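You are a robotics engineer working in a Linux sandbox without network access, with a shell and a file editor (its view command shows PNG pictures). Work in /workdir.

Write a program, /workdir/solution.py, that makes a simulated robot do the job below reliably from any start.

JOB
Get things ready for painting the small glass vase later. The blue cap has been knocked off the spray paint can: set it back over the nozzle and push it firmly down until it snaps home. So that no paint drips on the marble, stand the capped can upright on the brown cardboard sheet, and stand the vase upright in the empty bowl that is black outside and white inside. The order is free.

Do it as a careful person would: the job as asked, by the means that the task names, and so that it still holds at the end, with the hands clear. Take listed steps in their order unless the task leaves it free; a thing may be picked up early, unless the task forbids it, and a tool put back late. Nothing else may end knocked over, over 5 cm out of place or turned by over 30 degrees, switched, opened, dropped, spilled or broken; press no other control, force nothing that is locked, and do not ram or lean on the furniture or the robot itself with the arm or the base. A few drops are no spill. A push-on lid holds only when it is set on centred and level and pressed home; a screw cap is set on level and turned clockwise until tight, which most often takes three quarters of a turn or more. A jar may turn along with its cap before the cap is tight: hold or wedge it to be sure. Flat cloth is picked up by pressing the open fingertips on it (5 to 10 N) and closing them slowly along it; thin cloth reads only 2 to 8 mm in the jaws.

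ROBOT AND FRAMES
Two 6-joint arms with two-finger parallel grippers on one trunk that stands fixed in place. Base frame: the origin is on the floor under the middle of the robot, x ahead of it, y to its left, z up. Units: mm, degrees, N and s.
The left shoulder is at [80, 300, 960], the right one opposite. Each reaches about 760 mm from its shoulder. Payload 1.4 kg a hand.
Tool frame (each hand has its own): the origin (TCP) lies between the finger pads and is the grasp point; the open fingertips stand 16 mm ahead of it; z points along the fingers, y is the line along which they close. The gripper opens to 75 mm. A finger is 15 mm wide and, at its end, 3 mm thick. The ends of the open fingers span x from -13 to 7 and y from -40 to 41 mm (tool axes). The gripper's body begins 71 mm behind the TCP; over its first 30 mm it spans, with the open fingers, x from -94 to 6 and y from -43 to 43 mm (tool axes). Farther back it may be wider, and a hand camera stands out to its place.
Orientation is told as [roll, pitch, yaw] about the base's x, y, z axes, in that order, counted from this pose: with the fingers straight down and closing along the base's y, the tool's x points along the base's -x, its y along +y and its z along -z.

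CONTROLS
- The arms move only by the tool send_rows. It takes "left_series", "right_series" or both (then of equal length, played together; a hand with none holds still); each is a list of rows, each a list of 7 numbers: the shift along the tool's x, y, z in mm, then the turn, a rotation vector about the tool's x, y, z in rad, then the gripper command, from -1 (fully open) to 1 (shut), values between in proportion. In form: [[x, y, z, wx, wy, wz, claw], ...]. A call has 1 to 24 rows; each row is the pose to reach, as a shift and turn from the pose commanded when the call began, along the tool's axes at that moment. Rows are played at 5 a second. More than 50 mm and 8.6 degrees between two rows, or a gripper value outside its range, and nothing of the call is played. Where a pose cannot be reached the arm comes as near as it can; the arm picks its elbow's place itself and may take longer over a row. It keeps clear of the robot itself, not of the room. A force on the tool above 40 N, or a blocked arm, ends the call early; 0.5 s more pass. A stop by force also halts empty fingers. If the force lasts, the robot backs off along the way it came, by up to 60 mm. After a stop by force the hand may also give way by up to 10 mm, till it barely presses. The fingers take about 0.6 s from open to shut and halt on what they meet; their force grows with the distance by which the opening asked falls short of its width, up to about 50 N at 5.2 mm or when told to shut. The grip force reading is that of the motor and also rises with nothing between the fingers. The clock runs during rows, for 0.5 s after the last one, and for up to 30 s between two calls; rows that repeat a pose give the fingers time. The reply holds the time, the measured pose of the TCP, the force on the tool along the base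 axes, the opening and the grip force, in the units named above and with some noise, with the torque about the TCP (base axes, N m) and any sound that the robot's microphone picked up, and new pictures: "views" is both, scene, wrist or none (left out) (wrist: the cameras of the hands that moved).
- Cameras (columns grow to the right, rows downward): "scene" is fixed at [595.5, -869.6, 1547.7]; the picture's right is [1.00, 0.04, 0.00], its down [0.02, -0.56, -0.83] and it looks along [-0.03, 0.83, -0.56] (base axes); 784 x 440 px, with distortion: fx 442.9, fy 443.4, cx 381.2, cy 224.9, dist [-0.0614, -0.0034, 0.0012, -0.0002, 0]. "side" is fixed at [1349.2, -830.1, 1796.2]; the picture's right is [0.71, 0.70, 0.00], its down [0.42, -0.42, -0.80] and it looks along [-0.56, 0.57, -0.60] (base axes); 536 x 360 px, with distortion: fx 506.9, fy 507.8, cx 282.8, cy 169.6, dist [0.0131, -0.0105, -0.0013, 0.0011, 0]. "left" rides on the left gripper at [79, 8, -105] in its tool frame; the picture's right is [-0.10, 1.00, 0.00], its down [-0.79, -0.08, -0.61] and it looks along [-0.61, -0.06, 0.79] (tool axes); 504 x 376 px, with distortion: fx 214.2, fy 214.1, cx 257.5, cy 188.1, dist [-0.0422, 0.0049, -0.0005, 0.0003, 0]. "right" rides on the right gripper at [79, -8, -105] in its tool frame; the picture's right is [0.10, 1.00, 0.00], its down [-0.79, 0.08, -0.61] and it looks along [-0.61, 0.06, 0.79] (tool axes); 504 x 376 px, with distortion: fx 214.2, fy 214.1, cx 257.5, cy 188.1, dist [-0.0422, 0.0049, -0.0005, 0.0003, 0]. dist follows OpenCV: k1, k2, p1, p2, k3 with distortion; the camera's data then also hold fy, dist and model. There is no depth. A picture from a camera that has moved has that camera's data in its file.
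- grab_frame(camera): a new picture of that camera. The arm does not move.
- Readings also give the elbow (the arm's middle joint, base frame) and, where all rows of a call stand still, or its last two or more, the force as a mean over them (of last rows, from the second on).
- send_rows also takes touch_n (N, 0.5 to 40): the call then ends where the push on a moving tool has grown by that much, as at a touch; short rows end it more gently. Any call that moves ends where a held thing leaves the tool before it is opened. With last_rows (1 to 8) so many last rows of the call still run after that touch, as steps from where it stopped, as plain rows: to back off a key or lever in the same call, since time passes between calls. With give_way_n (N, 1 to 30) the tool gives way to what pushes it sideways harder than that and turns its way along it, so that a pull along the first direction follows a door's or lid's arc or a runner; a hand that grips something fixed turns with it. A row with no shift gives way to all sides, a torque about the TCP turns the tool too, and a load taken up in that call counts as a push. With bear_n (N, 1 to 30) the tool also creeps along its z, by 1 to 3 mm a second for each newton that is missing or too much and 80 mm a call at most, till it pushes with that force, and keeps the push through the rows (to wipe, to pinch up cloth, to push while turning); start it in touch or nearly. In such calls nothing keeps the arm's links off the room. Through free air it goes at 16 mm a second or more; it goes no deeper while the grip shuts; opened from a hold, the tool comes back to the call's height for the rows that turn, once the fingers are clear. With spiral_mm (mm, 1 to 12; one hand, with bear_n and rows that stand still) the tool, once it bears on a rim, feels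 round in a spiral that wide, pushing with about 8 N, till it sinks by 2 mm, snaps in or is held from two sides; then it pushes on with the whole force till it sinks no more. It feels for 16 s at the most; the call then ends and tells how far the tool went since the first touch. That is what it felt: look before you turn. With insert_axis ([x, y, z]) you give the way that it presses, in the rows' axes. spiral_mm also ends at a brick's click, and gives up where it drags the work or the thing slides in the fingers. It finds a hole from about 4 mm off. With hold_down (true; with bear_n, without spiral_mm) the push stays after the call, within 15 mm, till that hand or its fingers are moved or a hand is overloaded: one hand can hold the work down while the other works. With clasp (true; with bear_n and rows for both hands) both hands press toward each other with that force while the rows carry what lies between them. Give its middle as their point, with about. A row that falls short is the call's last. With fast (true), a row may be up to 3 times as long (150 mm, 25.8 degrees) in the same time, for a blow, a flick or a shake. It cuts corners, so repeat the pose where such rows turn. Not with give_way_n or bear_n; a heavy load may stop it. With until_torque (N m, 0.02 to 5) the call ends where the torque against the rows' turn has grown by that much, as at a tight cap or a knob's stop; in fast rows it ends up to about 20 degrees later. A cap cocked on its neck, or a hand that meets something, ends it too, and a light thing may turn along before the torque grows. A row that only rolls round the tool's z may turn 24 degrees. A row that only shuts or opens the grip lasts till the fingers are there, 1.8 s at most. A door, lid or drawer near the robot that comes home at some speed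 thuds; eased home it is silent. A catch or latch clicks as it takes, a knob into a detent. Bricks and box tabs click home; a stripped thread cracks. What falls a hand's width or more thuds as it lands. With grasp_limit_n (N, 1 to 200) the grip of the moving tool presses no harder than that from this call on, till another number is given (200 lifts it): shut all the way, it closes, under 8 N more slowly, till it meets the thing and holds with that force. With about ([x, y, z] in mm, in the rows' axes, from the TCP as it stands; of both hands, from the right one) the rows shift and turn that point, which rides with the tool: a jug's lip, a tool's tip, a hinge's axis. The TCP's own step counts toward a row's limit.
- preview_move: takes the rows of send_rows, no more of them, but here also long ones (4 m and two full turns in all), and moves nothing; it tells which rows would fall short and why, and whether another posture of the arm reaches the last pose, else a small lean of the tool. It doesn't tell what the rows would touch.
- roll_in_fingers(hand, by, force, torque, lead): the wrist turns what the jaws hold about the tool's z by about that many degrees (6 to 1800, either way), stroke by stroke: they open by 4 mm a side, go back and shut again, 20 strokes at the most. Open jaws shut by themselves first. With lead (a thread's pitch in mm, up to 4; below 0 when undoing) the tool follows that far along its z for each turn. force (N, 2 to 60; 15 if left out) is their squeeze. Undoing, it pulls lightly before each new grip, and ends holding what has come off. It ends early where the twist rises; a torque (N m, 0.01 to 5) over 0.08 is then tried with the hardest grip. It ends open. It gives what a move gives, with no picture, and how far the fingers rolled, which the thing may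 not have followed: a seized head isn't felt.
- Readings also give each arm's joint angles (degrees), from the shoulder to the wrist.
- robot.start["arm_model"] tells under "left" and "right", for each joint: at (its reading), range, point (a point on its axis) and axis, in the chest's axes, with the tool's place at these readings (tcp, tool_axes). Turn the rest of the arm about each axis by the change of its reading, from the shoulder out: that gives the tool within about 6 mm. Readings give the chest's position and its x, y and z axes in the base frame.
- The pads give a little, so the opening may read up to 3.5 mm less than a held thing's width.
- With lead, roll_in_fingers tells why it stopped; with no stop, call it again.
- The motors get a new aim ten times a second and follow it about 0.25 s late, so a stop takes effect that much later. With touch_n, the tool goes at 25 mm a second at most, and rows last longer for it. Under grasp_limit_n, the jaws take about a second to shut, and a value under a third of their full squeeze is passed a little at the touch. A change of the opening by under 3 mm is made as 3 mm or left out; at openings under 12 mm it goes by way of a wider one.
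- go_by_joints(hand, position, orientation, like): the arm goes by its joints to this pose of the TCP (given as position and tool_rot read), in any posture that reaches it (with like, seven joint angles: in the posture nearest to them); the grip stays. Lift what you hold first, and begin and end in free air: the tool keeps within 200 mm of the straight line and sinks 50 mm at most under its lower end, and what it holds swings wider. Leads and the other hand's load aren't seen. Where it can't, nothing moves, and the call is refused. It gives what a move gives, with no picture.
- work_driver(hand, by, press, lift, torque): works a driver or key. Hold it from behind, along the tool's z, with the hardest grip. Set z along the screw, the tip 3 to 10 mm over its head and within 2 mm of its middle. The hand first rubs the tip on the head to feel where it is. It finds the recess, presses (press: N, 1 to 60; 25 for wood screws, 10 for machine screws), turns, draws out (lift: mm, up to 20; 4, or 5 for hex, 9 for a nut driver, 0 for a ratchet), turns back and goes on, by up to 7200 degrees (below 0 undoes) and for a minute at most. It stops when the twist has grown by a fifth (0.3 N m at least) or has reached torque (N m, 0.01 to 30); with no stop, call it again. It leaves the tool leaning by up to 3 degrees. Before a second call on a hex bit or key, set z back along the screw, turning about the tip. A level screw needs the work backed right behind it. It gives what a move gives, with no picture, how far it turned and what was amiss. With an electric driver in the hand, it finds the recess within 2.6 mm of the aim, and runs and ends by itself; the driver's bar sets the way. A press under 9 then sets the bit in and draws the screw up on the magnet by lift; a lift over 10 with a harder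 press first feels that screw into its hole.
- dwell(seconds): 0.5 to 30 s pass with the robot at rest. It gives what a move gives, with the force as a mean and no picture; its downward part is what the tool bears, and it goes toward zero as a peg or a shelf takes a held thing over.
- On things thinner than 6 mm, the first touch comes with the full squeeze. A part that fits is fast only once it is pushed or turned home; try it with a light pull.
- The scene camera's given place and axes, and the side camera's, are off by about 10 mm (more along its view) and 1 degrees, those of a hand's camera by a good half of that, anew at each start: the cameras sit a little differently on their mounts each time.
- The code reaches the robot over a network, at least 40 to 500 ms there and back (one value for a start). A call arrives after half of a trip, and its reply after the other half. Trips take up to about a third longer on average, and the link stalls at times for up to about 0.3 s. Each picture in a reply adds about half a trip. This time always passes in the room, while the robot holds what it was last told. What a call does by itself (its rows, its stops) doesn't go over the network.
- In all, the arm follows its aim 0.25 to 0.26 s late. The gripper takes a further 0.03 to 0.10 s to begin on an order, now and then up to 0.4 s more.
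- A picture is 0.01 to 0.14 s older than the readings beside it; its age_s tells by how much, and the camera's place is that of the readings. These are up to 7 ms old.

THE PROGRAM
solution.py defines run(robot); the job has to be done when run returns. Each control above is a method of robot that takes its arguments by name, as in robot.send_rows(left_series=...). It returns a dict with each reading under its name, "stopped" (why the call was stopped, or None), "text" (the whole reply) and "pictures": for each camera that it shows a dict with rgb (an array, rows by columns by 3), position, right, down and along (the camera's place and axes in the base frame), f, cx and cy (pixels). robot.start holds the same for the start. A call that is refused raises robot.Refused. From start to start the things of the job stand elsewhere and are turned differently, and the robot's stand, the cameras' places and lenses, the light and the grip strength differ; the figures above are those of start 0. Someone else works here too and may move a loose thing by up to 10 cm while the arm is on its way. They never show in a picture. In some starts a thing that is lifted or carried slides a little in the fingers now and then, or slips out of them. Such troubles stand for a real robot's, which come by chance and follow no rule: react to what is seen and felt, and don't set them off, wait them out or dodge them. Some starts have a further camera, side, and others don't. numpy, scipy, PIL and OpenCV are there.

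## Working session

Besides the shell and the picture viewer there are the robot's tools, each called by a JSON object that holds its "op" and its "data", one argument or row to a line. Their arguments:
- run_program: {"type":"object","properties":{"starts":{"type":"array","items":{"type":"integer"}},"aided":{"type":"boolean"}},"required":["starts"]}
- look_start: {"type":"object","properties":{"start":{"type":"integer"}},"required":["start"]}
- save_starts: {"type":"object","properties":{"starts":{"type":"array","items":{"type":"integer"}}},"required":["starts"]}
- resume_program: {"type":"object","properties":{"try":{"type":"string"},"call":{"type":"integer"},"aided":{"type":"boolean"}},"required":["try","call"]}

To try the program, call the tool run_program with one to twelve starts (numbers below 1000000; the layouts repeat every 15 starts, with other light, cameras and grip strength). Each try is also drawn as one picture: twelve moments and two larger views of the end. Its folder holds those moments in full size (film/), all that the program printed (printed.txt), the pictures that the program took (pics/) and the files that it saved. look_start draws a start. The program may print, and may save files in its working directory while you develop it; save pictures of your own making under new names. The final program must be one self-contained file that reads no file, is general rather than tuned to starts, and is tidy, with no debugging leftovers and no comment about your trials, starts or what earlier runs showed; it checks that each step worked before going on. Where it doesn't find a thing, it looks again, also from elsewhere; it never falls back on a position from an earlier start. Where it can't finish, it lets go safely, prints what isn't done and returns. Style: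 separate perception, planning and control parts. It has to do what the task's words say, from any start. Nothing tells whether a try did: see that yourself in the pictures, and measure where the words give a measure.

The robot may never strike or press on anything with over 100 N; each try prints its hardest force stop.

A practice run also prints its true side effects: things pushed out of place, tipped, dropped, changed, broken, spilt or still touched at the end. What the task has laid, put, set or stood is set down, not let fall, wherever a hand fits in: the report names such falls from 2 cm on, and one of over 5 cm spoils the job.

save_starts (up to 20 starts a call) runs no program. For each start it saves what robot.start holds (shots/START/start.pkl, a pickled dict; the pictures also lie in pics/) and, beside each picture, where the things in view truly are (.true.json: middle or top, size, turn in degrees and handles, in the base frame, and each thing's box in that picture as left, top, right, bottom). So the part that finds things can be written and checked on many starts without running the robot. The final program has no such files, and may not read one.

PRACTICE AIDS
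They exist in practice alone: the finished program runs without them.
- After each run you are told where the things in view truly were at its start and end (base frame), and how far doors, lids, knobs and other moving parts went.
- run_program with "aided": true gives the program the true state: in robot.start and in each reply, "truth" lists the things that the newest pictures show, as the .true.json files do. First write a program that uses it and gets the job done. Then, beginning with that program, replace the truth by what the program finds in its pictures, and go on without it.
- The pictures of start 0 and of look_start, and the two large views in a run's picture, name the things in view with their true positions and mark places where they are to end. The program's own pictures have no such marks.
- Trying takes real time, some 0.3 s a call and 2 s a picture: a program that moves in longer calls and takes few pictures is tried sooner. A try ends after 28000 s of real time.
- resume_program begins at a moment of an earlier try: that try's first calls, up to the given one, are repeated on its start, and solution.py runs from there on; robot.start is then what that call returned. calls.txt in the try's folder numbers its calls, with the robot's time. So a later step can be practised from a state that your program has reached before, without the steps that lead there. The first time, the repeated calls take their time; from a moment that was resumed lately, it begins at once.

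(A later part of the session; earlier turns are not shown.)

```bash
cd /workdir/dev; wc -l p*.py main.py; cat p5_job.py
```

```text
   191 p0_head.py
   510 p1_see.py
    62 p2_cal.py
   147 p2_scene.py
   288 p3_plan.py
   155 p4_ctl.py
   508 p5_job.py
    19 pl.py
     9 plot.py
  1861 main.py
  3750 total
# ======================================================================================
# The job
# ======================================================================================

MOUNT_POSES = (310, 0, 1220, 72), (310, 20, 1230, 80), (310, -15, 1200, 62)
SURVEY_POSES = (330, 15, 1160, 55), (300, 35, 1170, 43), (250, 8, 1140, 32)
SECOND_LOOK_POSES = (360, 42, 1165, 52), (380, 22, 1165, 45), (330, -15, 1160, 40)
CLOSE_LOOKS = (410, 0), (320, -20), (320, 20)


class Hand:
    """What one hand can do with its eye on the work: fetch a thing, carry it and set it down."""

    def __init__(self, link, scene, planner, name):
        self.link, self.scene, self.planner, self.name = link, scene, planner, name
        self.arm = Arm(link, name, scene.errors)
        self.thing = self.grip = self.held = None  # what it holds, how, and its pose in the tool frame

    def look(self):
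        return self.scene.view(self.name)

    def rise(self):
        """From wherever it starts, come up in front of the counter and learn the camera's mount."""
        x, y, z = self.arm.pose.p
        self.arm.move(Pose(np.array([min(x, 330), y, max(z, 1010)]), tool_axes(0, 12)))
        self.arm.move(polar(self.name, 250, 0, 1140, 33))
        for pose in MOUNT_POSES:
            self.arm.move(polar(self.name, *pose))
            if self.scene.learn_mount(self.name):
                break

    def look_from(self, poses):
        views = []
        for pose in poses:
            self.arm.move(pose)
            views.append(self.look())
        self.park()
        return views

    def look_at(self, place):
        return self.look_from([overlook(self.name, place)])[0]

    def travel(self, goal, speed=150):
        hull = np.concatenate([HAND_HULL, hull_of(self.thing, self.held)]) if self.thing else HAND_HULL
        for pose in self.planner.route(self.name, self.arm.pose, goal, self.thing, hull):
            self.arm.move(pose, speed)

    def is_low(self):
        return self.arm.pose.p[2] < perch(self.name).p[2] - 40

    def back_out(self):
        here = self.arm.pose
        level = here.p[2] > self.scene.level + 88 and lean(here) < 138
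        back, up = (85, 10) if level else (45, 75)
        self.arm.move(Pose(pose_at(Way(self.name, 0, azimuth_of(here.R[:, 2])), here.p, back, up).p, here.R), 70)

    def park(self):
        if self.is_low():
            self.travel(perch(self.name, self.arm.pose.p))
        if np.linalg.norm(self.arm.pose.p - perch(self.name).p) > 15:
            self.arm.move(perch(self.name))

    def watch(self, thing, limit=20, view=None):
        """Look again for a thing that the hand is making for."""
        moved = self.scene.spot(thing, view or self.look())
        if moved is None:
            del self.scene.poses[thing]
            raise Setback(f"the {thing.name} is not where it was")
        if moved > limit:
            raise Setback(f"the {thing.name} is {moved:.0f} mm from where it was")

    def take(self, thing, grip, approach):
        """Close in on a thing, looking again at each stop, and grip it.

        `approach` gives the hand's pose for the thing's pose and a stop.
        """
        poses = self.scene.poses
        self.arm.move(perch(self.name, poses[thing].p))
        self.travel(approach(poses[thing], *grip.run_in[0]))
        self.watch(thing, 30)
        for stop in grip.run_in[1:]:
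            move = self.arm.settle if stop[0] < 80 else self.arm.move
            move(approach(poses[thing], *stop), 70)
            self.watch(thing)
        grasp = approach(poses[thing], *grip.run_in[-1])
        if np.linalg.norm(self.arm.pose.p - grasp.p) > 3:
            self.arm.settle(grasp, 40)
        self.arm.grip(SHUT, grip.force)
        self.thing, self.grip, self.held = thing, grip, relative(self.arm.pose, poses[thing])
        self.held = shifted(self.held, on_axis(self.held, grip.height) * [0, -1, 0])
        self.check_grip()

    def fetch(self, thing, way):
        grip = GRIPS[thing]
        self.take(thing, grip, lambda pose, *stop: grasp_pose(way, thing, pose.p, *stop))
        self.held = Pose(self.held.p, self.held.R @ euler("z", way.azimuth))
        self.arm.lift(self.planner.headroom(thing, self.scene.poses[thing].p),
                      on_axis(self.held, 0.4 * thing.height), grip.weight)
        self.check_hold()

    def draw_nearer(self, way, grip, there):
        """Take the fallen vase by its belly and lay it down again with the hand at `there`."""
        self.take(VASE, grip, partial(pinch_pose, way, grip))
        there = Pose(np.r_[there.p[:2], self.arm.pose.p[2]], there.R)
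        self.arm.lift(CARRY_HEIGHT, on_axis(self.held, 0.4 * VASE.height), grip.weight)
        self.travel(shifted(there, CARRY_HEIGHT * UP), 70)
        self.check_grip()
        self.set_down(there)
        self.watch(VASE, 40)
        self.park()

    def stand_up(self, way):
        """Raise the fallen vase by its lip, so lightly that it swings upright, and stand it on the counter."""
        self.take(VASE, BY_LIP, partial(pinch_pose, way, BY_LIP))
        lip = on_axis(self.held, LIP_HEIGHT)
        self.arm.load = lip, -0.7 * UP
        for pose in raising(way, self.arm.pose, compose(self.arm.pose, self.held)):
            self.arm.move(pose, 50)
            self.hang(lip)
        self.arm.lift(self.planner.headroom(VASE, compose(self.arm.pose, self.held).p), lip, GRIPS[VASE].weight)
        self.arm.move(Pose(self.arm.pose.p, tool_axes(way.azimuth, HANGING_PITCH)), 50)
        self.hang(lip)
        self.check_hold()
        self.put_back()

    def hang(self, lip):
        """Take the vase to hang straight down from its lip (tool frame)."""
        here = self.arm.pose
        self.held = relative(here, Pose(here.p + here.R @ lip - LIP_HEIGHT * UP, euler("z", azimuth_of(here.R[:, 2]))))

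    def holds(self):
        low, high = self.grip.openings
        return low < self.link.opening(self.name) < high

    def check_grip(self):
        if not self.holds():
            raise Setback(f"the jaws read {self.link.opening(self.name):.0f} mm, not the {self.thing.name}'s width")

    def check_hold(self):
        """Make sure that the thing is still held and see how it sits now; gives the picture.

        A vase that does not hang straight is let swing upright.
        """
        for loosened in (False, True):
            view = self.look()
            self.check_grip()
            pose = self.scene.in_hand(self.thing, view, compose(self.arm.pose, self.held), self.grip.height)
            if self.thing is not VASE or loosened or pose and lean(pose) < 11:
                break
            self.arm.grip(SHUT, LIGHT_GRIP)
        if pose:
            self.held = relative(self.arm.pose, pose)
        return view

    def holding_at(self, way, place, back=0, up=0):
        """The hand's pose that has the held thing upright behind and above a place."""
        foot, axes = pose_at(way, place, back, up)
        axes = righting(axes @ self.held.R[:, 2]) @ axes
        return Pose(foot - axes @ self.held.p, axes)

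    def level_pitch(self):
        """The hand's pitch at which the held thing is upright."""
        return np.degrees(np.arccos(-self.held.R[2, 2]))

    def way_to(self, place):
        merit, way = self.planner.setting(self.name, self.level_pitch(), self.thing, place)
        if merit < -10:
            raise Setback(f"the hand cannot take the {self.thing.name} to its place as it holds it")
        return way

    def set_down(self, pose, leeway=25):
        """Lower the hand to a pose, and on by up to `leeway` till something bears the thing; then let go."""
        point, force = self.arm.load
        if self.grip in (GRIPS[VASE], BY_LIP):
            self.arm.grip(SHUT, LIGHT_GRIP)
        lowest = pose.p[2] - leeway
        while True:
            self.arm.move(pose, 25)
            before = self.arm.pose.p[2]
            self.arm.push(point, np.linspace(force[2], 1.5, 7)[1:])
            sunk = before - self.arm.pose.p[2]
            if sunk < 6:
                break
            pose = shifted(pose, -sunk * UP)
            if pose.p[2] < lowest:
                raise Setback(f"nothing bears the {self.thing.name}")
        self.arm.push(point, [0])
        left = compose(self.arm.pose, self.held)
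        self.scene.poses[self.thing] = left if self.grip in BY_BELLY else upright(left, 0)
        self.release()
        self.back_out()

    def carry_to(self, place, leeway=25):
        """Take the held thing to a free place and stand it there."""
        way = self.way_to(place)
        self.travel(self.holding_at(way, place, up=CARRY_HEIGHT), 90)
        self.check_hold()
        self.arm.settle(self.holding_at(way, place, up=15), 40, across=3)
        self.set_down(self.holding_at(way, place), leeway)

    def put_back(self):
        """Leave the held thing on the counter nearby."""
        pose = compose(self.arm.pose, self.held)
        if self.grip in BY_BELLY:
            height = on_axis(pose, BELLY_HEIGHT)[2] - BELLY_HEIGHT - self.scene.level
            return self.set_down(shifted(self.arm.pose, -height * UP))
        below = np.r_[pose.p[:2], self.scene.level]
        rise = below[2] + self.planner.headroom(self.thing, below) - pose.p[2]
        self.arm.move(shifted(self.arm.pose, max(0, rise) * UP), 40)
        self.carry_to(self.planner.resting_place(self.name, self.level_pitch(), self.thing, pose.p), leeway=80)

    def forget_load(self):
        self.thing = self.grip = self.held = None
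        self.arm.load = NO_LOAD

    def release(self):
        self.forget_load()
        self.arm.grip(OPEN)

    def recover(self):
        """After a setback: put back what is still held, and come clear with the jaws open."""
        if self.thing:
            self.link.call("dwell", seconds=1)
            if not self.holds():
                self.scene.poses.pop(self.thing, None)
                self.forget_load()
        self.arm.take_bearings()
        if self.thing:
            self.put_back()
        elif self.arm.claw != OPEN or self.is_low():
            self.release()
            self.back_out()
        self.park()


class Job:
    """The goals, each worked towards from whatever state the things are in."""

    ATTEMPTS = 12

    def __init__(self, robot):
        self.link = Link(robot)
        self.scene = Scene(self.link)
        self.planner = Planner(self.scene)
        self.hands = {name: Hand(self.link, self.scene, self.planner, name) for name in HANDS}
        self.can = CAN  # CAPPED once the cap sits on it
        self.stuck = False

    # ---- looking

    def fixed_views(self):
        return [self.scene.view(camera) for camera in self.scene.fixed]

    def look_about(self, poses):
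        return [view for name, hand in self.hands.items()
                for view in hand.look_from([polar(name, *pose) for pose in poses])] + self.fixed_views()

    def has_surveyed(self):
        return bool(self.scene.poses)

    def survey(self):
        for hand in self.hands.values():
            hand.rise()
        views = []
        for poses in (SURVEY_POSES, SECOND_LOOK_POSES):
            if len(self.scene.poses) < len(LANDMARKS):
                views += self.look_about(poses)
                self.scene.calibrate(views)
        for thing in (SHEET, VASE):
            self.search(thing, views)

    def look_closely(self, place):
        return [view for name, hand in self.hands.items()
                for view in hand.look_from([overlook(name, place, *where) for where in
                                            CLOSE_LOOKS[:3 if name == nearer_hand(place) else 1]])]

    def search(self, thing, views):
        """Look for a thing in the views; a vase that seems to have fallen is then looked at more closely."""
        if self.scene.search(thing, views) and is_fallen(self.scene.poses[thing]):
            belly = on_axis(self.scene.poses[thing], BELLY_HEIGHT)
            self.scene.search(thing, self.look_closely(belly) + self.fixed_views(), (belly[:2] - 40, belly[:2] + 40))

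    def pose_of(self, thing):
        """Where a thing is; if that is not known, it is looked for from several sides."""
        for poses in (SURVEY_POSES, SECOND_LOOK_POSES):
            if thing not in self.scene.poses:
                self.search(thing, self.look_about(poses))
        if thing not in self.scene.poses:
            raise Impasse(f"the {thing.name} is nowhere to be seen")
        return self.scene.poses[thing]

    def place_of(self, thing):
        return self.pose_of(thing).p

    def glance(self, *things):
        """Look from above whether things are still in their places; gives the picture."""
        place = self.place_of(things[0])
        view = self.hands[nearer_hand(place)].look_at(place)
        for thing in things:
            if thing in self.scene.poses and self.scene.spot(thing, view) is None:
                del self.scene.poses[thing]
            self.place_of(thing)
        return view

    def confirm(self, thing, busy):
        """Make sure, with other cameras than that of the busy hand, that a thing has not been moved."""
        place = self.place_of(thing)
        for camera in self.scene.fixed + [name for name in HANDS if name != busy.name]:
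            view = self.hands[camera].look_at(place) if camera in HANDS else self.scene.view(camera)
            pose = self.scene.sight(thing, view)
            if pose and gap(pose.p, place) < 18:
                return
            if pose:
                self.scene.poses[thing] = pose
                raise Setback(f"the {thing.name} is {gap(pose.p, place):.0f} mm from where it was")
        raise Setback(f"the {thing.name} is not seen where it was")

    # ---- moving things

    def fetch(self, thing, target):
        """Pick a thing up so that it can go to a target, by way of a stopover if need be; gives the hand."""
        if is_fallen(self.pose_of(thing)):
            self.stand_vase_up()
        way = self.planner.grasp(thing, self.place_of(thing), target)
        if not way:
            stopover = self.planner.stopover(thing, self.place_of(thing), target)
            if stopover is None:
                raise Impasse(f"no hand can take the {thing.name} from where it stands to its place")
            self.move(thing, stopover)
            return self.fetch(thing, target)
        hand = self.hands[way.hand]
        hand.fetch(thing, way)
        return hand

    def move(self, thing, place):
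        hand = self.fetch(thing, place)
        hand.carry_to(place)
        hand.watch(thing)
        hand.park()

    # ---- the cap

    def seat(self):
        return self.place_of(CAN) + CAP_SEAT * UP

    def bring_can_in_reach(self):
        """Have the can where it can be capped, and in the middle of the sheet if that is such a place."""
        can, cap, _ = map(self.place_of, (CAN, CAP, SHEET))
        sheet = self.scene.poses[SHEET]
        spot = self.planner.capping_spot(sheet)
        if spot is not None and gap(spot, can) < 25 and self.planner.can_be_capped(can, 6):
            return
        no_gain = spot is None or off_middle(sheet, can) < 1 or off_middle(sheet, spot) > 0.9
        if no_gain and self.planner.can_be_capped(can, 10) and self.planner.grasp(CAP, cap, self.seat()):
            return
        if spot is None:
            raise Impasse("there is no place in reach to cap the can")
        self.move(CAN, spot)

    def put_cap_on(self):
        hand = self.fetch(CAP, self.seat())
        way, high = hand.way_to(self.seat()), self.planner.headroom(CAP, self.seat())
        hand.travel(hand.holding_at(way, self.seat(), 80, high), 110)
        hand.watch(CAN, 25, hand.check_hold())
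        hand.arm.settle(hand.holding_at(way, self.seat(), 48, high), 50, across=3, height=2.5)
        hand.arm.move(hand.holding_at(way, self.seat(), *descent(high)[0]), 50)
        for up in (descent(high)[1][1], 26, 14, 6):
            hand.arm.settle(hand.holding_at(way, self.seat(), up=up), 40, across=1.2 if up < 20 else 3)
            self.scene.spot(CAN, hand.check_hold(), 12)
        hand.set_down(hand.holding_at(way, self.seat()))
        if not self.scene.cap_on_can(hand.look()):
            raise Setback("the cap does not sit level on the can")
        self.scene.join_cap()
        self.can = CAPPED

    def press_cap(self):
        def top():
            return self.place_of(CAPPED) + CAPPED.height * UP

        way = self.planner.press(top())
        if not way:
            raise Impasse("no hand can press on the cap")
        hand = self.hands[way.hand]
        hand.travel(press_pose(way, top(), 70, 20))
        hand.arm.grip(0.5)
        hand.watch(CAPPED)
        hand.arm.settle(press_pose(way, top(), up=12), 60, across=2)
        hand.watch(CAPPED)
        hand.arm.settle(press_pose(way, top(), up=5), 20, across=1.5)
        hand.arm.move(press_pose(way, top(), up=-1), 15)
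        for force in range(24, HARDEST_PRESS + 1, 4):
            hand.arm.push(FINGERTIP, np.r_[np.linspace(0, force, 11)[1:], [force] * 4, np.linspace(force, 1, 10)[1:]])
            if self.has_snapped():
                break
        hand.arm.move(press_pose(way, top(), up=20), 40)
        hand.back_out()
        hand.arm.grip(OPEN)
        hand.watch(CAPPED)
        hand.park()
        if not self.has_snapped():
            self.scene.part_cap()
            self.can = CAN
            raise Setback("the cap did not snap home")

    def has_snapped(self):
        return any("snap" in sound for sound in self.link.heard)

    def cap_can(self):
        if self.can is CAN:
            self.bring_can_in_reach()
            self.put_cap_on()
        self.press_cap()

    # ---- the can

    def can_is_on_sheet(self):
        self.glance(SHEET, self.can)
        return off_middle(self.scene.poses[SHEET], self.place_of(self.can)) < 1

    def stand_can_on_sheet(self):
        self.move(self.can, self.place_of(SHEET) + SHEET_SIZE[2] * UP)

    # ---- the vase

    def vase_is_in_bowl(self):
        view = self.glance(BOWL)
        if VASE in self.scene.poses and gap(self.place_of(VASE), self.place_of(BOWL)) > BOWL.radius:
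            return False
        self.scene.poses.pop(VASE, None)
        return self.scene.vase_in_bowl([view] + self.fixed_views())

    def draw_vase_nearer(self, merit):
        """Lay the fallen vase where its lip can be taken with a better merit, if there is a way."""
        for grip in BY_BELLY:
            _, way = self.planner.pinch(grip, self.pose_of(VASE))
            there = way and self.planner.relaying(way, grip, self.pose_of(VASE), max(0, merit + 1.5))
            if there:
                return self.hands[way.hand].draw_nearer(way, grip, there)

    def stand_vase_up(self):
        """Raise the fallen vase; where its lip is hard to reach, it is first drawn nearer."""
        merit, way = self.planner.pinch(BY_LIP, self.pose_of(VASE))
        if merit < 4:
            self.draw_vase_nearer(merit)
            merit, way = self.planner.pinch(BY_LIP, self.pose_of(VASE))
        if not way:
            raise Impasse("the vase lies where no hand can take its lip")
        hand = self.hands[way.hand]
        hand.stand_up(way)
        hand.watch(VASE, 30)
        hand.park()

    def stand_vase_in_bowl(self):
        def floor():
            return self.place_of(BOWL) + BOWL_FLOOR * UP

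        hand = self.fetch(VASE, floor())
        way, high = hand.way_to(floor()), self.planner.headroom(VASE, floor())
        hand.travel(hand.holding_at(way, floor(), 125, high), 90)
        self.scene.spot(BOWL, hand.check_hold(), 12)
        hand.arm.move(hand.holding_at(way, floor(), *descent(high)[0]), 90)
        self.scene.spot(BOWL, hand.check_hold(), 12)
        self.confirm(BOWL, hand)
        hand.arm.move(hand.holding_at(way, floor(), *descent(high)[1]), 50)
        hand.arm.settle(hand.holding_at(way, floor(), up=18), 50, across=2)
        hand.set_down(hand.holding_at(way, floor()))
        hand.park()

    # ---- seeing it through

    def recover(self):
        """Have both hands empty and clear of everything; tells whether they are."""
        for _ in range(5):
            try:
                for hand in self.hands.values():
                    hand.recover()
                return True
            except Setback as setback:
                print("Setback while clearing:", setback)
        return False

    def pursue(self, is_reached, work):
        """Work till a goal is seen to be reached, anew after each setback; tells whether it is."""
        attempts = self.ATTEMPTS
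        while attempts >= 0 and not self.stuck:
            try:
                if is_reached():
                    return True
                if attempts:
                    work()
            except Setback as setback:
                print("Setback:", setback)
                attempts -= 4 * isinstance(setback, Impasse)
                self.stuck = not self.recover()
            attempts -= 1
        return False


def run(robot):
    job = Job(robot)
    goals = {"the cap is not snapped onto the can": (job.has_snapped, job.cap_can),
             "the can does not stand on the sheet": (job.can_is_on_sheet, job.stand_can_on_sheet),
             "the vase does not stand in the bowl": (job.vase_is_in_bowl, job.stand_vase_in_bowl)}
    undone = list(goals)
    if job.pursue(job.has_surveyed, job.survey):
        reached = [lack for lack, goal in goals.items() if job.pursue(*goal)]
        undone = [lack for lack, goal in goals.items() if lack not in reached or not job.pursue(*goal)]
    print("Not done: " + "; ".join(undone) if undone else "Done.")
```

```bash
cd /workdir/dev; cat p3_plan.py
```

```text
# ======================================================================================
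# Planning: which hand, from where, and by which route
# ======================================================================================

Grip = namedtuple("Grip", "height depth pitches force openings weight run_in skews", defaults=[(0,)])
Way = namedtuple("Way", "hand pitch azimuth roll", defaults=[0])

# depth: how far the grasp point goes past the thing's axis
# run_in: the stops of the approach, as distances behind and above the grasp
GRIPS = {
    CAN: Grip(120, 3, (70, 75, 65, 80), 30, (60, 70), 4.0, ((190, 70), (145, 35), (100, 10), (55, 0), (0, 0))),
    CAP: Grip(33, 6, (50, 46, 54, 58), 4, (48, 67), 0.1, ((170, 130), (130, 90), (90, 50), (55, 15), (0, 0))),
    VASE: Grip(95, 4, (66, 70, 75, 79, 82), 15, (26, 42), 1.5, ((190, 80), (140, 45), (95, 15), (50, 3), (0, 0))),
}
GRIPS[CAPPED] = GRIPS[CAN]
LIGHT_GRIP = 4  # under this force the vase, held by its lip, swings upright
BY_LIP = Grip(111, -4, range(15, 61, 5), 9, (26, 42), 1.0, ((110, 45), (75, 15), (40, 0), (15, 0), (0, 0)))
BY_BELLY = [Grip(30, -3, range(15, 61, 5), 12, (60, 73), 1.5, ((140, 70), (100, 30), (60, 0), (35, 0), (0, 0)),
                 (0, 15)),
            Grip(17, -6, range(48, 67, 3), 12, (58, 73), 1.2, ((140, 70), (100, 30), (60, 6), (30, 4), (0, 4)),
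                 (0, 15))]
HANGING_PITCH = 60
CARRY_HEIGHT = 28  # of a carried thing's foot over the counter
PASS_HEIGHT = 16  # of a carried thing's foot over the nozzle or the bowl's rim
FINGERTIP = np.array([7.0, 0.0, 15.0])  # the edge that presses the cap, in the tool frame
HARDEST_PRESS = 40
EYE, GAZE = np.array([79.0, 0.0, -105.0]), np.array([-0.61, 0.0, 0.79])  # of a hand's camera

HAND_HULL = np.concatenate([
    [(x, side * y, z) for side in (-1, 1) for x, y, z in
     ((7, 40, 15), (-6, 40, 13), (7, 45, -13), (-37, 40, -23), (7, 54, -35), (7, 63, -60), (-20, 63, -60))],
    box((7, 7, 1), (-20, 20, 3), (-65, -65, 1)),
    box((-94, 6, 5), (-43, 43, 4), (-71, -101, 2)),
    box((-80, -8, 3), (-36, 36, 3), (-130, -190, 3)),
    box((68, 100, 2), (-30, 30, 3), (-121, -121, 1)),
    box((30, 85, 3), (-30, 30, 3), (-95, -95, 1)),
])


def hull_of(thing, held):
    """Points on a held thing's outside, in the tool frame."""
    rings = [np.interp(max(z, 30), *thing.profile) * heading(a) + z * UP
             for a in range(0, 360, 45) for z in (0, thing.height / 2, thing.height)]
    return np.array(rings) @ held.R.T + held.p


def clearance(pose, hull, others):
    """The least distance between a hull and the things that stand about."""
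    points = hull @ pose.R.T + pose.p
    return min((thing.distance(where, points).min() for thing, where in others.items()), default=np.inf)


def bearing(hand, place):
    return azimuth_of(place - LINKAGE[hand].base)


def nearer_hand(place):
    return min(HANDS, key=lambda hand: gap(place, LINKAGE[hand].base))


def polar(hand, radius, inward, height, pitch):
    """A pose by its distance from the shoulder and its angle towards the other arm's side."""
    azimuth = -inward if hand == "left" else inward
    return Pose(LINKAGE[hand].base * [1, 1, 0] + radius * heading(azimuth) + height * UP,
                tool_axes(azimuth, pitch))


def perch(hand, towards=None, radius=300, aside=0):
    """A pose above everything on the counter, facing a place or else straight ahead."""
    azimuth = 0 if towards is None else np.clip(bearing(hand, towards) + aside, -45, 45)
    return polar(hand, radius, -azimuth if hand == "left" else azimuth, 1170, 50)


def aimed(pose, point, within):
    """The pose, dipped as far as it takes to have a point within so many degrees of the camera's gaze."""
    azimuth = azimuth_of(pose.R[:, 2])
    for pitch in np.arange(np.degrees(np.arccos(-pose.R[2, 2])), 31, -2):
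        pose = Pose(pose.p, tool_axes(azimuth, pitch))
        if unit(point - pose.p - pose.R @ EYE) @ pose.R @ GAZE > np.cos(np.radians(within)):
            break
    return pose


def overlook(hand, place, radius=300, aside=0):
    return aimed(shifted(perch(hand, place, radius, aside), -20 * UP), place, 28)


def pose_at(way, point, back=0, up=0):
    """The hand's pose behind and above a point; it rises where it cannot come farther back."""
    room = max(0, gap(point, LINKAGE[way.hand].base) - 255)
    return Pose(point - min(back, room) * heading(way.azimuth) + (up + max(0, back - room) / 2) * UP,
                tool_axes(way.azimuth, way.pitch))


def grasp_pose(way, thing, place, back=0, up=0):
    """The hand's pose on its way to a grasp; farther off it dips so as to keep the thing's foot in view."""
    grip = GRIPS[thing]
    pose = pose_at(way, place + grip.height * UP + grip.depth * heading(way.azimuth), back, up)
    return pose if back < 90 else aimed(pose, place - thing.radius * heading(way.azimuth), 37)


def pinch_pose(way, grip, pose, back=0, up=0):
    """The hand's pose on its way, along its fingers, to a grasp of a fallen thing."""
    axes = tool_axes(way.azimuth, way.pitch, way.roll)
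    return Pose(on_axis(pose, grip.height) + (grip.depth - back) * axes[:, 2] + up * UP, axes)


def raising(way, start, lying):
    """The hand's poses that draw the fallen vase's lip up over its belly; the hand tilts along with it."""
    lip = relative(start, standing(*on_axis(lying, LIP_HEIGHT))).p
    tilt, poses = (way.pitch - HANGING_PITCH) * (1 - abs(way.roll) / 45), []
    for rise, share in ((0.7, 0.4), (1.5, 0.75), (5, 1)):
        axes = start.R @ euler("y", share * tilt)
        reach = (LIP_HEIGHT - BELLY_HEIGHT + 5) * unit(lying.R[:, 2] + rise * UP)
        poses.append(Pose(on_axis(lying, BELLY_HEIGHT) + reach - axes @ lip, axes))
    return poses


def descent(headroom):
    """The stops, as distances behind and above a place, by which a thing comes down on it."""
    return (20, headroom), (0, min(headroom, 40))


def press_pose(way, top, back=0, up=0):
    return pose_at(way, top - tool_axes(way.azimuth, way.pitch) @ FINGERTIP, back, up)


def off_middle(sheet, place):
    """How far a place lies from the sheet's middle; below 1 it is well inside, with room all round."""
    return abs((place - sheet.p) @ sheet.R[:, :2] / (SHEET_SIZE[:2] / 2 - (130, 118))).max(-1)


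class Planner:
    """Chooses hands, directions and places that are in reach and keep clear of the other things."""

    def __init__(self, scene):
        self.scene = scene

    def joints(self, hand, pose):
        return LINKAGE[hand].joints_for(pose, self.scene.errors[hand])

    def slack(self, hand, pose):
        return LINKAGE[hand].slack(self.joints(hand, pose))

    def merit(self, hand, poses, thing, hull=HAND_HULL):
        """Above 0 where all poses are in reach and touch nothing but `thing`; 20 where so with ease."""
        others = self.scene.others(thing)
        return min(20, *(min(1.5 * (self.slack(hand, pose) - 3), clearance(pose, hull, others) - 4)
                         for pose in poses))

    def headroom(self, thing, place):
        """How high over a place a thing is free to move sideways."""
        return max([CARRY_HEIGHT] + [pose.p[2] + other.height + PASS_HEIGHT - place[2]
                                     for other, pose in self.scene.others(thing).items()
                                     if gap(pose.p, place) < other.radius])

    def best_way(self, hand, pitch, thing, place, stops):
        """The merit of the best direction from which to hold a thing at a place, and that way."""
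        options = []
        for swing in (0, -12, 12, -24, 24, -36, 36):
            way = Way(hand, pitch, bearing(hand, place) + swing)
            merit = self.merit(hand, [grasp_pose(way, thing, place, *stop) for stop in stops], thing)
            options.append((merit - 0.15 * abs(swing), way))
        return max(options, key=lambda option: option[0])

    def taking(self, hand, pitch, thing, place):
        return self.best_way(hand, pitch, thing, place, (*GRIPS[thing].run_in, (0, self.headroom(thing, place))))

    def setting(self, hand, pitch, thing, place):
        return self.best_way(hand, pitch, thing, place, (*descent(self.headroom(thing, place)), (0, 0), (80, 10)))

    def grasp(self, thing, source, target):
        """The way to take a thing so that it can be set down on a target, or None."""
        options = []
        for hand in HANDS:
            for rank, pitch in enumerate(GRIPS[thing].pitches):
                setting, _ = self.setting(hand, pitch, thing, target)
                if setting > 0:
                    taking, way = self.taking(hand, pitch, thing, source)
                    far = gap(source, LINKAGE[hand].base) + gap(target, LINKAGE[hand].base)
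                    options += [(min(taking, setting) - 2 * rank - far / 100, way)] * int(taking > 0)
        return max(options, key=lambda option: option[0])[1] if options else None

    def pinch(self, grip, pose, hands=HANDS):
        """The merit of the best way to take the fallen vase by a grip, and that way; below 0 if there is none."""
        point, options = on_axis(pose, grip.height), [(-np.inf, None)]
        fingers = HAND_HULL[:, 2] > -30
        for hand, swing, pitch, askew in product(hands, range(-88, 89, 8), grip.pitches, grip.skews):
            azimuth = bearing(hand, point) + swing
            x, y, _ = pose.R[:, 2] @ tool_axes(azimuth, pitch)
            square = np.degrees(np.arctan(y / x))  # the roll that sets the jaws square to the vase
            skew = min(askew, abs(square))
            way = Way(hand, pitch, azimuth, square - np.copysign(skew, square))
            grasp = pinch_pose(way, grip, pose, *grip.run_in[-1])
            if abs(way.roll) > 45 or self.slack(hand, grasp) < 0:
                continue
            points = HAND_HULL @ grasp.R.T + grasp.p
            over = points[:, 2] - self.scene.level
            merit = min(12, 4 + self.merit(hand, [grasp, pinch_pose(way, grip, pose, 50)], VASE),
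                        VASE.distance(pose, points[~fingers]).min() - 4, over[~fingers].min() - 8,
                        3 * over[fingers].min())
            options += [(merit / (1 + skew / 20 + abs(way.roll) / 60 + pitch / 200), way)] * int(merit > 0)
        return max(options, key=lambda option: option[0])

    def free_places(self, thing, near, margin, inset=0):
        """Places with room for a thing, the nearest first; they lie among those where things have stood."""
        low, high = self.scene.ground()
        places = lattice(low + (inset, 0), high, 20, [self.scene.level])
        places = places[self.scene.room(places, thing) > margin]
        return places[np.argsort(gap(places.T, near))]

    def relaying(self, way, grip, pose, least):
        """The hand's pose that lays the vase where its lip can be taken with more than the `least` merit, or None."""
        grasp = pinch_pose(way, grip, pose, *grip.run_in[-1])
        held, best = relative(grasp, pose), (least, None)
        hull = np.concatenate([HAND_HULL, hull_of(VASE, held)])
        for place in self.free_places(VASE, LINKAGE[way.hand].base, 60)[:45:4]:
            for swing in (-75, -50, -25, 0, 25, 50, 75):
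                there = Pose(np.r_[place[:2], grasp.p[2]],
                             tool_axes(bearing(way.hand, place) + swing, way.pitch, way.roll))
                laid = compose(there, held)
                if (on_axis(laid, LIP_HEIGHT)[0] > self.scene.ground()[0][0]
                        and self.merit(way.hand, [there], VASE, hull) > 6):
                    merit = self.pinch(BY_LIP, laid, [way.hand])[0] - abs(swing) / 75
                    best = max(best, (merit, there), key=lambda option: option[0])
            if best[0] > 7:
                break
        return best[1]

    def stopover(self, thing, source, target):
        """A place on the way where one grasp can leave a thing for another, or None."""
        for share in (0.4, 0.3, 0.5, 0.2, 0.6, 0.7):
            place = np.r_[(source + share * (target - source))[:2], self.scene.level]
            if (self.scene.room(place, thing) > 70 and self.grasp(thing, source, place)
                    and self.grasp(thing, place, target)):
                return place
        return None

    def resting_place(self, hand, pitch, thing, near):
        """Where to stand a held thing for the time being: the nearest free place in reach, else right below."""
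        for place in self.free_places(thing, near, thing.radius + 25, thing.radius):
            if self.setting(hand, pitch, thing, place)[0] > 3:
                return place
        return np.r_[near[:2], self.scene.level]

    def route(self, hand, start, goal, thing, hull):
        """Poses that lead from start to goal, as low and as straight as the things about allow."""
        across = unit(np.cross(goal.p - start.p, UP))
        options = []
        for rise, aside in ((None, 0), (0, 0), (0, 70), (0, -70), (50, 0), (110, 0), (170, 0)):
            poses = [goal]
            if rise is not None:
                top = max(start.p[2], goal.p[2]) + rise
                first, last = (shifted(pose, (top - pose.p[2]) * UP) for pose in (start, goal))
                poses = [first, shifted(between(first, last, 0.5), aside * across), last, goal]
            samples = [between(a, b, t) for a, b in zip([start] + poses, poses) for t in np.linspace(0.1, 1, 10)]
            risk = (rise or 0) / 8 if thing else 0
            options.append((self.merit(hand, samples, thing, hull) - len(options) - risk, poses))
        poses = max(options, key=lambda option: option[0])[1]
        return [b for a, b in zip([start] + poses, poses) if np.linalg.norm(b.p - a.p) > 3 or b is goal]

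    def press(self, top):
        """The steepest way of the nearer hand to press straight down on the cap's top, or None."""
        hand = nearer_hand(top)
        for pitch in range(46, 84, 3):
            way = Way(hand, pitch, bearing(hand, top))
            touch = press_pose(way, top)
            q = self.joints(hand, touch)
            pressing = q - LINKAGE[hand].give(q, FINGERTIP, HARDEST_PRESS * UP)
            if LINKAGE[hand].slack(pressing) > 4 and self.merit(hand, [touch, shifted(touch, 25 * UP)], CAPPED) > 8:
                return way
        return None

    def can_be_capped(self, place, slack):
        seat, pitch = place + CAP_SEAT * UP, max(GRIPS[CAP].pitches)
        return any(all(self.slack(hand, grasp_pose(Way(hand, pitch, bearing(hand, place)), CAP, seat, *stop)) > slack
                       for stop in descent(CAN.height + PASS_HEIGHT - CAP_SEAT)) for hand in HANDS)

    def capping_spot(self, sheet):
        """The place on the sheet, nearest its middle, where a hand can lower the cap onto the can, or None."""
        corner = SHEET_SIZE[:2] / 2 - 50
        spots = lattice(-corner, corner, 10, [SHEET_SIZE[2]]) @ sheet.R.T + sheet.p
        for spot in spots[np.argsort(off_middle(sheet, spots) + gap(spots.T, sheet.p) / 200)]:
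            if self.scene.room(spot, CAN) > 90 and self.can_be_capped(spot, 14):
                return spot
        return None
```

```bash
cd /workdir/dev; cat p4_ctl.py; cat trace.py; cat build.sh
```

```text
# ======================================================================================
# Control
# ======================================================================================

OPEN, SHUT = -1.0, 1.0
NO_LOAD = np.zeros(3), np.zeros(3)


class Setback(Exception):
    """A step did not go as planned; its text tells what was seen or felt."""


class Impasse(Setback):
    """No way to go on is seen."""


class Link:
    """The connection to the robot, with its newest readings and what its microphone has heard."""

    def __init__(self, robot):
        self.robot, self.readings, self.heard = robot, robot.start, []

    def call(self, name, **arguments):
        try:
            reply = getattr(self.robot, name)(**arguments)
        except self.robot.Refused as refusal:
            raise Setback(f"{name} was refused: {refusal}") from None
        if "left_position" in reply:
            self.readings = reply
        self.heard += [line for line in reply["text"].splitlines() if line.startswith("heard")]
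        return reply

    def read_pose(self, hand):
        axes = euler("xyz", self.readings[hand + "_tool_rot"]) @ FINGERS_DOWN
        return Pose(np.array(self.readings[hand + "_position"], float), axes)

    def opening(self, hand):
        return self.readings[hand + "_opening"]

    def view(self, camera):
        if camera in HANDS:
            self.call("dwell", seconds=0.5)
        picture = self.call("grab_frame", camera=camera)["pictures"][camera]
        return View(camera, picture, self.read_pose(camera) if camera in HANDS else None)


class Arm:
    """Moves one hand between true poses, making up for its error, its friction and its load.

    The joints are springs, so a force is made by commanding them past the pose that they hold.
    """

    FRICTION = np.array([0.15, 0.5, 0.45, 0.4, 0.12, 0.12])  # degrees by which a joint trails, at first

    def __init__(self, link, hand, errors):
        self.link, self.hand, self.errors, self.linkage = link, hand, errors, LINKAGE[hand]
        self.command, self.claw = link.read_pose(hand), OPEN
        self.adrift = False  # after a stop the commanded pose is only roughly known
        self.bias, self.friction = np.zeros(6), self.FRICTION
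        self.lead = np.zeros(6)  # the direction in which each joint last moved
        self.load = NO_LOAD  # a point in the tool frame, and the force on it

    @property
    def pose(self):
        return self.linkage.true_pose(self.link.read_pose(self.hand), self.errors[self.hand])

    @property
    def joints(self):
        return self.linkage.inverse(self.link.read_pose(self.hand))

    def joints_for(self, pose):
        return self.linkage.joints_for(pose, self.errors[self.hand])

    def give(self, q, point, force):
        return self.linkage.give(q + self.errors[self.hand][:6], point, force)

    def command_for(self, q):
        return self.linkage.forward(self.linkage.limited(q + self.bias))

    def play(self, commands, **options):
        """Send the commands as rows, with more rows between those that are too far apart."""
        rows = []
        for last, command in zip([self.command] + commands, commands):
            parts = 1 + int(max(np.linalg.norm(command.p - last.p) / 48, angle_between(last, command) / 8.3))
            rows += [between(last, command, share) for share in np.arange(1, parts + 1) / parts]
        while rows:
            steps = [relative(self.command, row) for row in rows[:24]]
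            series = [[*map(float, step.p), *map(float, turn_of(step.R)), self.claw] for step in steps]
            reply = self.link.call("send_rows", **{self.hand + "_series": series}, **options)
            self.command, rows = rows[len(steps) - 1], rows[24:]
            if reply["stopped"] or "out of reach" in reply["text"]:
                self.command, self.adrift = self.link.read_pose(self.hand), True
                raise Setback(reply["stopped"] or f"the {self.hand} hand fell short of a pose")

    def move(self, target, speed=150):
        """One straight move with soft ends, at about `speed` mm/s."""
        here = self.pose
        seconds = max(np.linalg.norm(target.p - here.p) / speed, angle_between(here, target) / 24)
        count = max(1, int(np.ceil(5 * seconds)) + (seconds > 0.2))
        if count > 22:
            self.move(between(here, target, 0.5), speed)
            return self.move(target, speed)
        t = np.arange(1, count + 1) / count
        path = [self.joints] + [self.joints_for(between(here, target, share))
                                for share in t - 0.08 * np.sin(2 * np.pi * t)]
        self.lead, commands = np.zeros(6), []
        for before, q in zip(path, path[1:]):
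            self.lead = np.clip(self.lead + 7 * (q - before), -1, 1)
            commands.append(self.command_for(q + self.lead * self.friction - self.give(q, *self.load)))
        self.play(commands)

    def settle(self, target, speed=150, across=1.2, height=3.0):
        """Move, then correct till the hand is within the tolerances (mm) and about a degree."""
        for _ in range(6):
            self.move(target, speed)
            miss = np.clip(self.joints_for(target) - self.joints, -1, 1)
            self.bias = np.clip(self.bias + 0.2 * miss, -1.5, 1.5)
            self.friction = np.clip(self.friction + 0.2 * miss * self.lead, 0.4 * self.FRICTION, 2 * self.FRICTION)
            here = self.pose
            if (gap(here.p, target.p) < across and abs(here.p[2] - target.p[2]) < height
                    and angle_between(here, target) < 1):
                break

    def lift(self, height, point, weight):
        """Raise a thing that hangs at `point` (tool frame), and learn its weight from the sag."""
        target = shifted(self.pose, height * UP)
        for _ in range(4):
            self.load = point, -weight * UP
            self.move(target, 40)
            per_newton = self.give(self.joints, point, -UP)
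            extra = (self.joints - self.joints_for(target)) @ per_newton / (per_newton @ per_newton)
            if abs(extra) < 0.6:
                break
            weight = np.clip(weight + extra, 0, 7)

    def push(self, point, forces):
        """Hold the pose and bear down at `point` (tool frame) with each of the forces in turn."""
        q = self.joints
        self.play([self.command_for(q - self.give(q, point, force * UP)) for force in forces])

    def grip(self, claw, force=200):
        self.claw = claw
        self.play([self.command] * 8, grasp_limit_n=force)

    def take_bearings(self):
        """After a stop: command the pose outright, so that it is known again."""
        if self.adrift:
            self.bias = np.zeros(6)
            self.command = self.command_for(self.joints - self.give(self.joints, *self.load))
            angles = Rotation.from_matrix(self.command.R @ FINGERS_DOWN).as_euler("xyz", degrees=True)
            self.link.call("go_by_joints", hand=self.hand, position=self.command.p.tolist(),
                           orientation=angles.tolist(), like=list(self.link.readings[self.hand + "_joint angles"]))
            self.adrift = False


"""Development wrapper: runs main.run with recording and a trace."""
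import sys; sys.path.insert(0,'/workdir/dev')
import main as M, pickle, time, numpy as np, functools
np.set_printoptions(precision=1,suppress=True,linewidth=200)
N={'can':'spray paint can','capped can':'spray paint can','cap':'lid','bowl':'cereal bowl','vase':'bud vase','sheet':'scrap cardboard sheet'}
LOG=open('trace.txt','w'); VIEWS=[]; STATE={}
def log(*a): print(*a,file=LOG,flush=True)
class Rec:
    def __init__(s,robot):
        s.r=robot; s.start=robot.start; s.Refused=robot.Refused; s.n=0; s.t=0; s.truth={}; s.calls=[]; s.upd(robot.start)
    def upd(s,r):
        for t in r.get('truth',[]): s.truth[t['name']]=t
    def __getattr__(s,n):
        f=getattr(s.r,n)
        def g(**k):
            r=f(**k); s.upd(r); s.n+=1; s.t=r.get('time',s.t); s.calls.append((n,k,{a:b for a,b in r.items() if a!='pictures'}))
            if n=='grab_frame': STATE['pic']=r['pictures'][k['camera']]
            ex=[l for l in r['text'].split('\n') if not l.startswith(('time','left_','right_','chest','taken','stops so')) and 'allow a turn' not in l]
            if ex: log('   >>',s.n,s.t,ex); print('>>',s.n,ex)
            return r
        return g
def tr(name):
    t=STATE['rec'].truth.get(N[name])
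    return '' if not t or 'centre' not in t else f"T {t['centre'][0]:.0f},{t['centre'][1]:.0f},{t.get('foot_top_z',[0])[0]:.0f} /{t.get('tilt')}"
def wrap(cls,name,after=None,before=None):
    f=getattr(cls,name)
    @functools.wraps(f)
    def g(*a,**k):
        if before: before(*a,**k)
        r=f(*a,**k)
        if after: after(r,*a,**k)
        return r
    setattr(cls,name,g)
wrap(M.Hand,'release',lambda r,s:log('    released',*[f'{n}: {tr(n)};' for n in ('can','cap','vase')]))
def P(p): return None if p is None else f'{p.p} lean {p.R[:2,2]*57.3}'
def fmt(x): return x.name if isinstance(x,M.Thing) else f'{x.hand} p{x.pitch:.0f} a{x.azimuth:.0f} r{x.roll:.0f}' if isinstance(x,M.Way) else '' if isinstance(x,(M.View,M.Pose,list,M.Grip,tuple)) else str(np.round(x,1)) if isinstance(x,(np.ndarray,float)) else str(x)[:20]
def sup(r,*a,**k): STATE['sup']=max(STATE.get('sup',0),r.support if r else 0)
def clr(*a,**k): STATE['sup']=0; STATE['riv']=''
wrap(M,'fit_pose',sup)
wrap(M,'match_glass',lambda r,*a,**k:STATE.update(sup=r[1],gl=r[0].p))
wrap(M,'find_glass',lambda r,*a,**k:STATE.update(riv=' rival %.2f %s'%(r[1],Q(r[0]))))
wrap(M,'refine_glass',lambda r,*a,**k:STATE.update(sup=r[1]) if a[-1]==5 else 0)
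def Q(p): return p and (f'{p.p}' if not M.is_fallen(p) else f'mid {M.on_axis(p,58)} lean {M.lean(p):.0f} az {M.azimuth_of(p.R[:,2]):.0f}')
wrap(M.Planner,'pinch',lambda r,s,g,p,*a:a or log('    pinch',g.height,'%.1f'%r[0],r[1] and fmt(r[1])))
wrap(M.Planner,'relaying',lambda r,s,*a:log('    relaying',r and (r.p,M.azimuth_of(r.R[:,2]))))
def kept(r,s,c):
    VIEWS.append(dict(n=STATE['rec'].n,camera=c,pic=STATE['pic'],pose=r.pose,read=r.read,mount=s.mounts.get(c),opening=s.link.opening(c) if c in M.HANDS else None,truth={k:STATE['rec'].truth.get(v) for k,v in N.items()},poses={t.name:p for t,p in s.poses.items()},level=s.level))
wrap(M.Scene,'view',kept)
wrap(M.Scene,'sight',lambda r,s,t,v,*a,**k:log(f"    v{len(VIEWS)-1} {v.camera[:2]} sight",t.name,'%.2f'%STATE['sup'],Q(r),tr(t.name),STATE['riv']),clr)
wrap(M.Scene,'vase_in_bowl',lambda r,s,*a:log('    vase_in_bowl',r,STATE['riv'],tr('vase')),clr)
wrap(M.Planner,'route',lambda r,s,h,a,b,t,*k:len(r)>1 and log('    route',t and t.name,a.p.round(),*[p.p.round() for p in r]))
wrap(M.Scene,'in_hand',lambda r,s,t,v,e,*a:log(f"    v{len(VIEWS)-1} in_hand",t.name,'sup %.2f'%STATE['sup'],P(r),r and r.p-e.p,'o',s.link.opening(v.camera),tr(t.name)),clr)
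wrap(M.Scene,'search',lambda r,s,t,*a:log('  search',t.name,Q(s.poses.get(t)),tr(t.name),STATE['riv']),clr)
wrap(M.Scene,'calibrate',lambda r,s,*a:log('  cal',round(s.level,1),{h:s.errors[h] for h in M.HANDS},[(t.name,p.p[:2],tr(t.name)[:22]) for t,p in s.poses.items()]))
wrap(M.Scene,'cap_on_can',lambda r,s,*a:log('    cap_on_can',r,tr('cap')))
wrap(M.Arm,'lift',lambda r,s,*a:log('    lifted w %.1f'%-s.load[1][2],'fr',s.friction*10))
def pushb(s,*a): STATE['z']=s.pose.p
wrap(M.Arm,'push',lambda r,s,p,f:log('    push %.1f'%max(f),s.pose.p-STATE['z']),pushb)
for cls in(M.Job,M.Hand):
    for n in [n for n in vars(cls) if not n.startswith('_') and callable(getattr(cls,n)) and n not in('look','holding_at','check_grip','check_hold','watch','place_of','pose_of','take','hang','way_to','look_about','travel','back_out','release','is_low','look_from','fixed_views','seat','has_snapped','cap_can','level_pitch','forget_load','look_at','has_surveyed','holds','pursue','recover','park','rise','search')]:
        wrap(cls,n,before=lambda s,*a,n=n,cls=cls,**k:log('' if cls is M.Job else '  ',n,getattr(s,'name',''),*map(fmt,a),f"[call {STATE['rec'].n} t {STATE['rec'].t} cpu {time.process_time():.0f}]"))
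M.print=lambda *a:(log('PRINT',*a),print(*a))
def run(robot):
    rec=STATE['rec']=Rec(robot)
    try: M.run(rec)
    finally:
        pickle.dump(dict(views=VIEWS,calls=rec.calls),open('trace.pkl','wb')); log('END',*[f'{n}: {tr(n)};' for n in N if n!='capped can'],'cpu %.0f'%time.process_time())
cd /workdir/dev; cat p[0-9]_*.py > main.py
```

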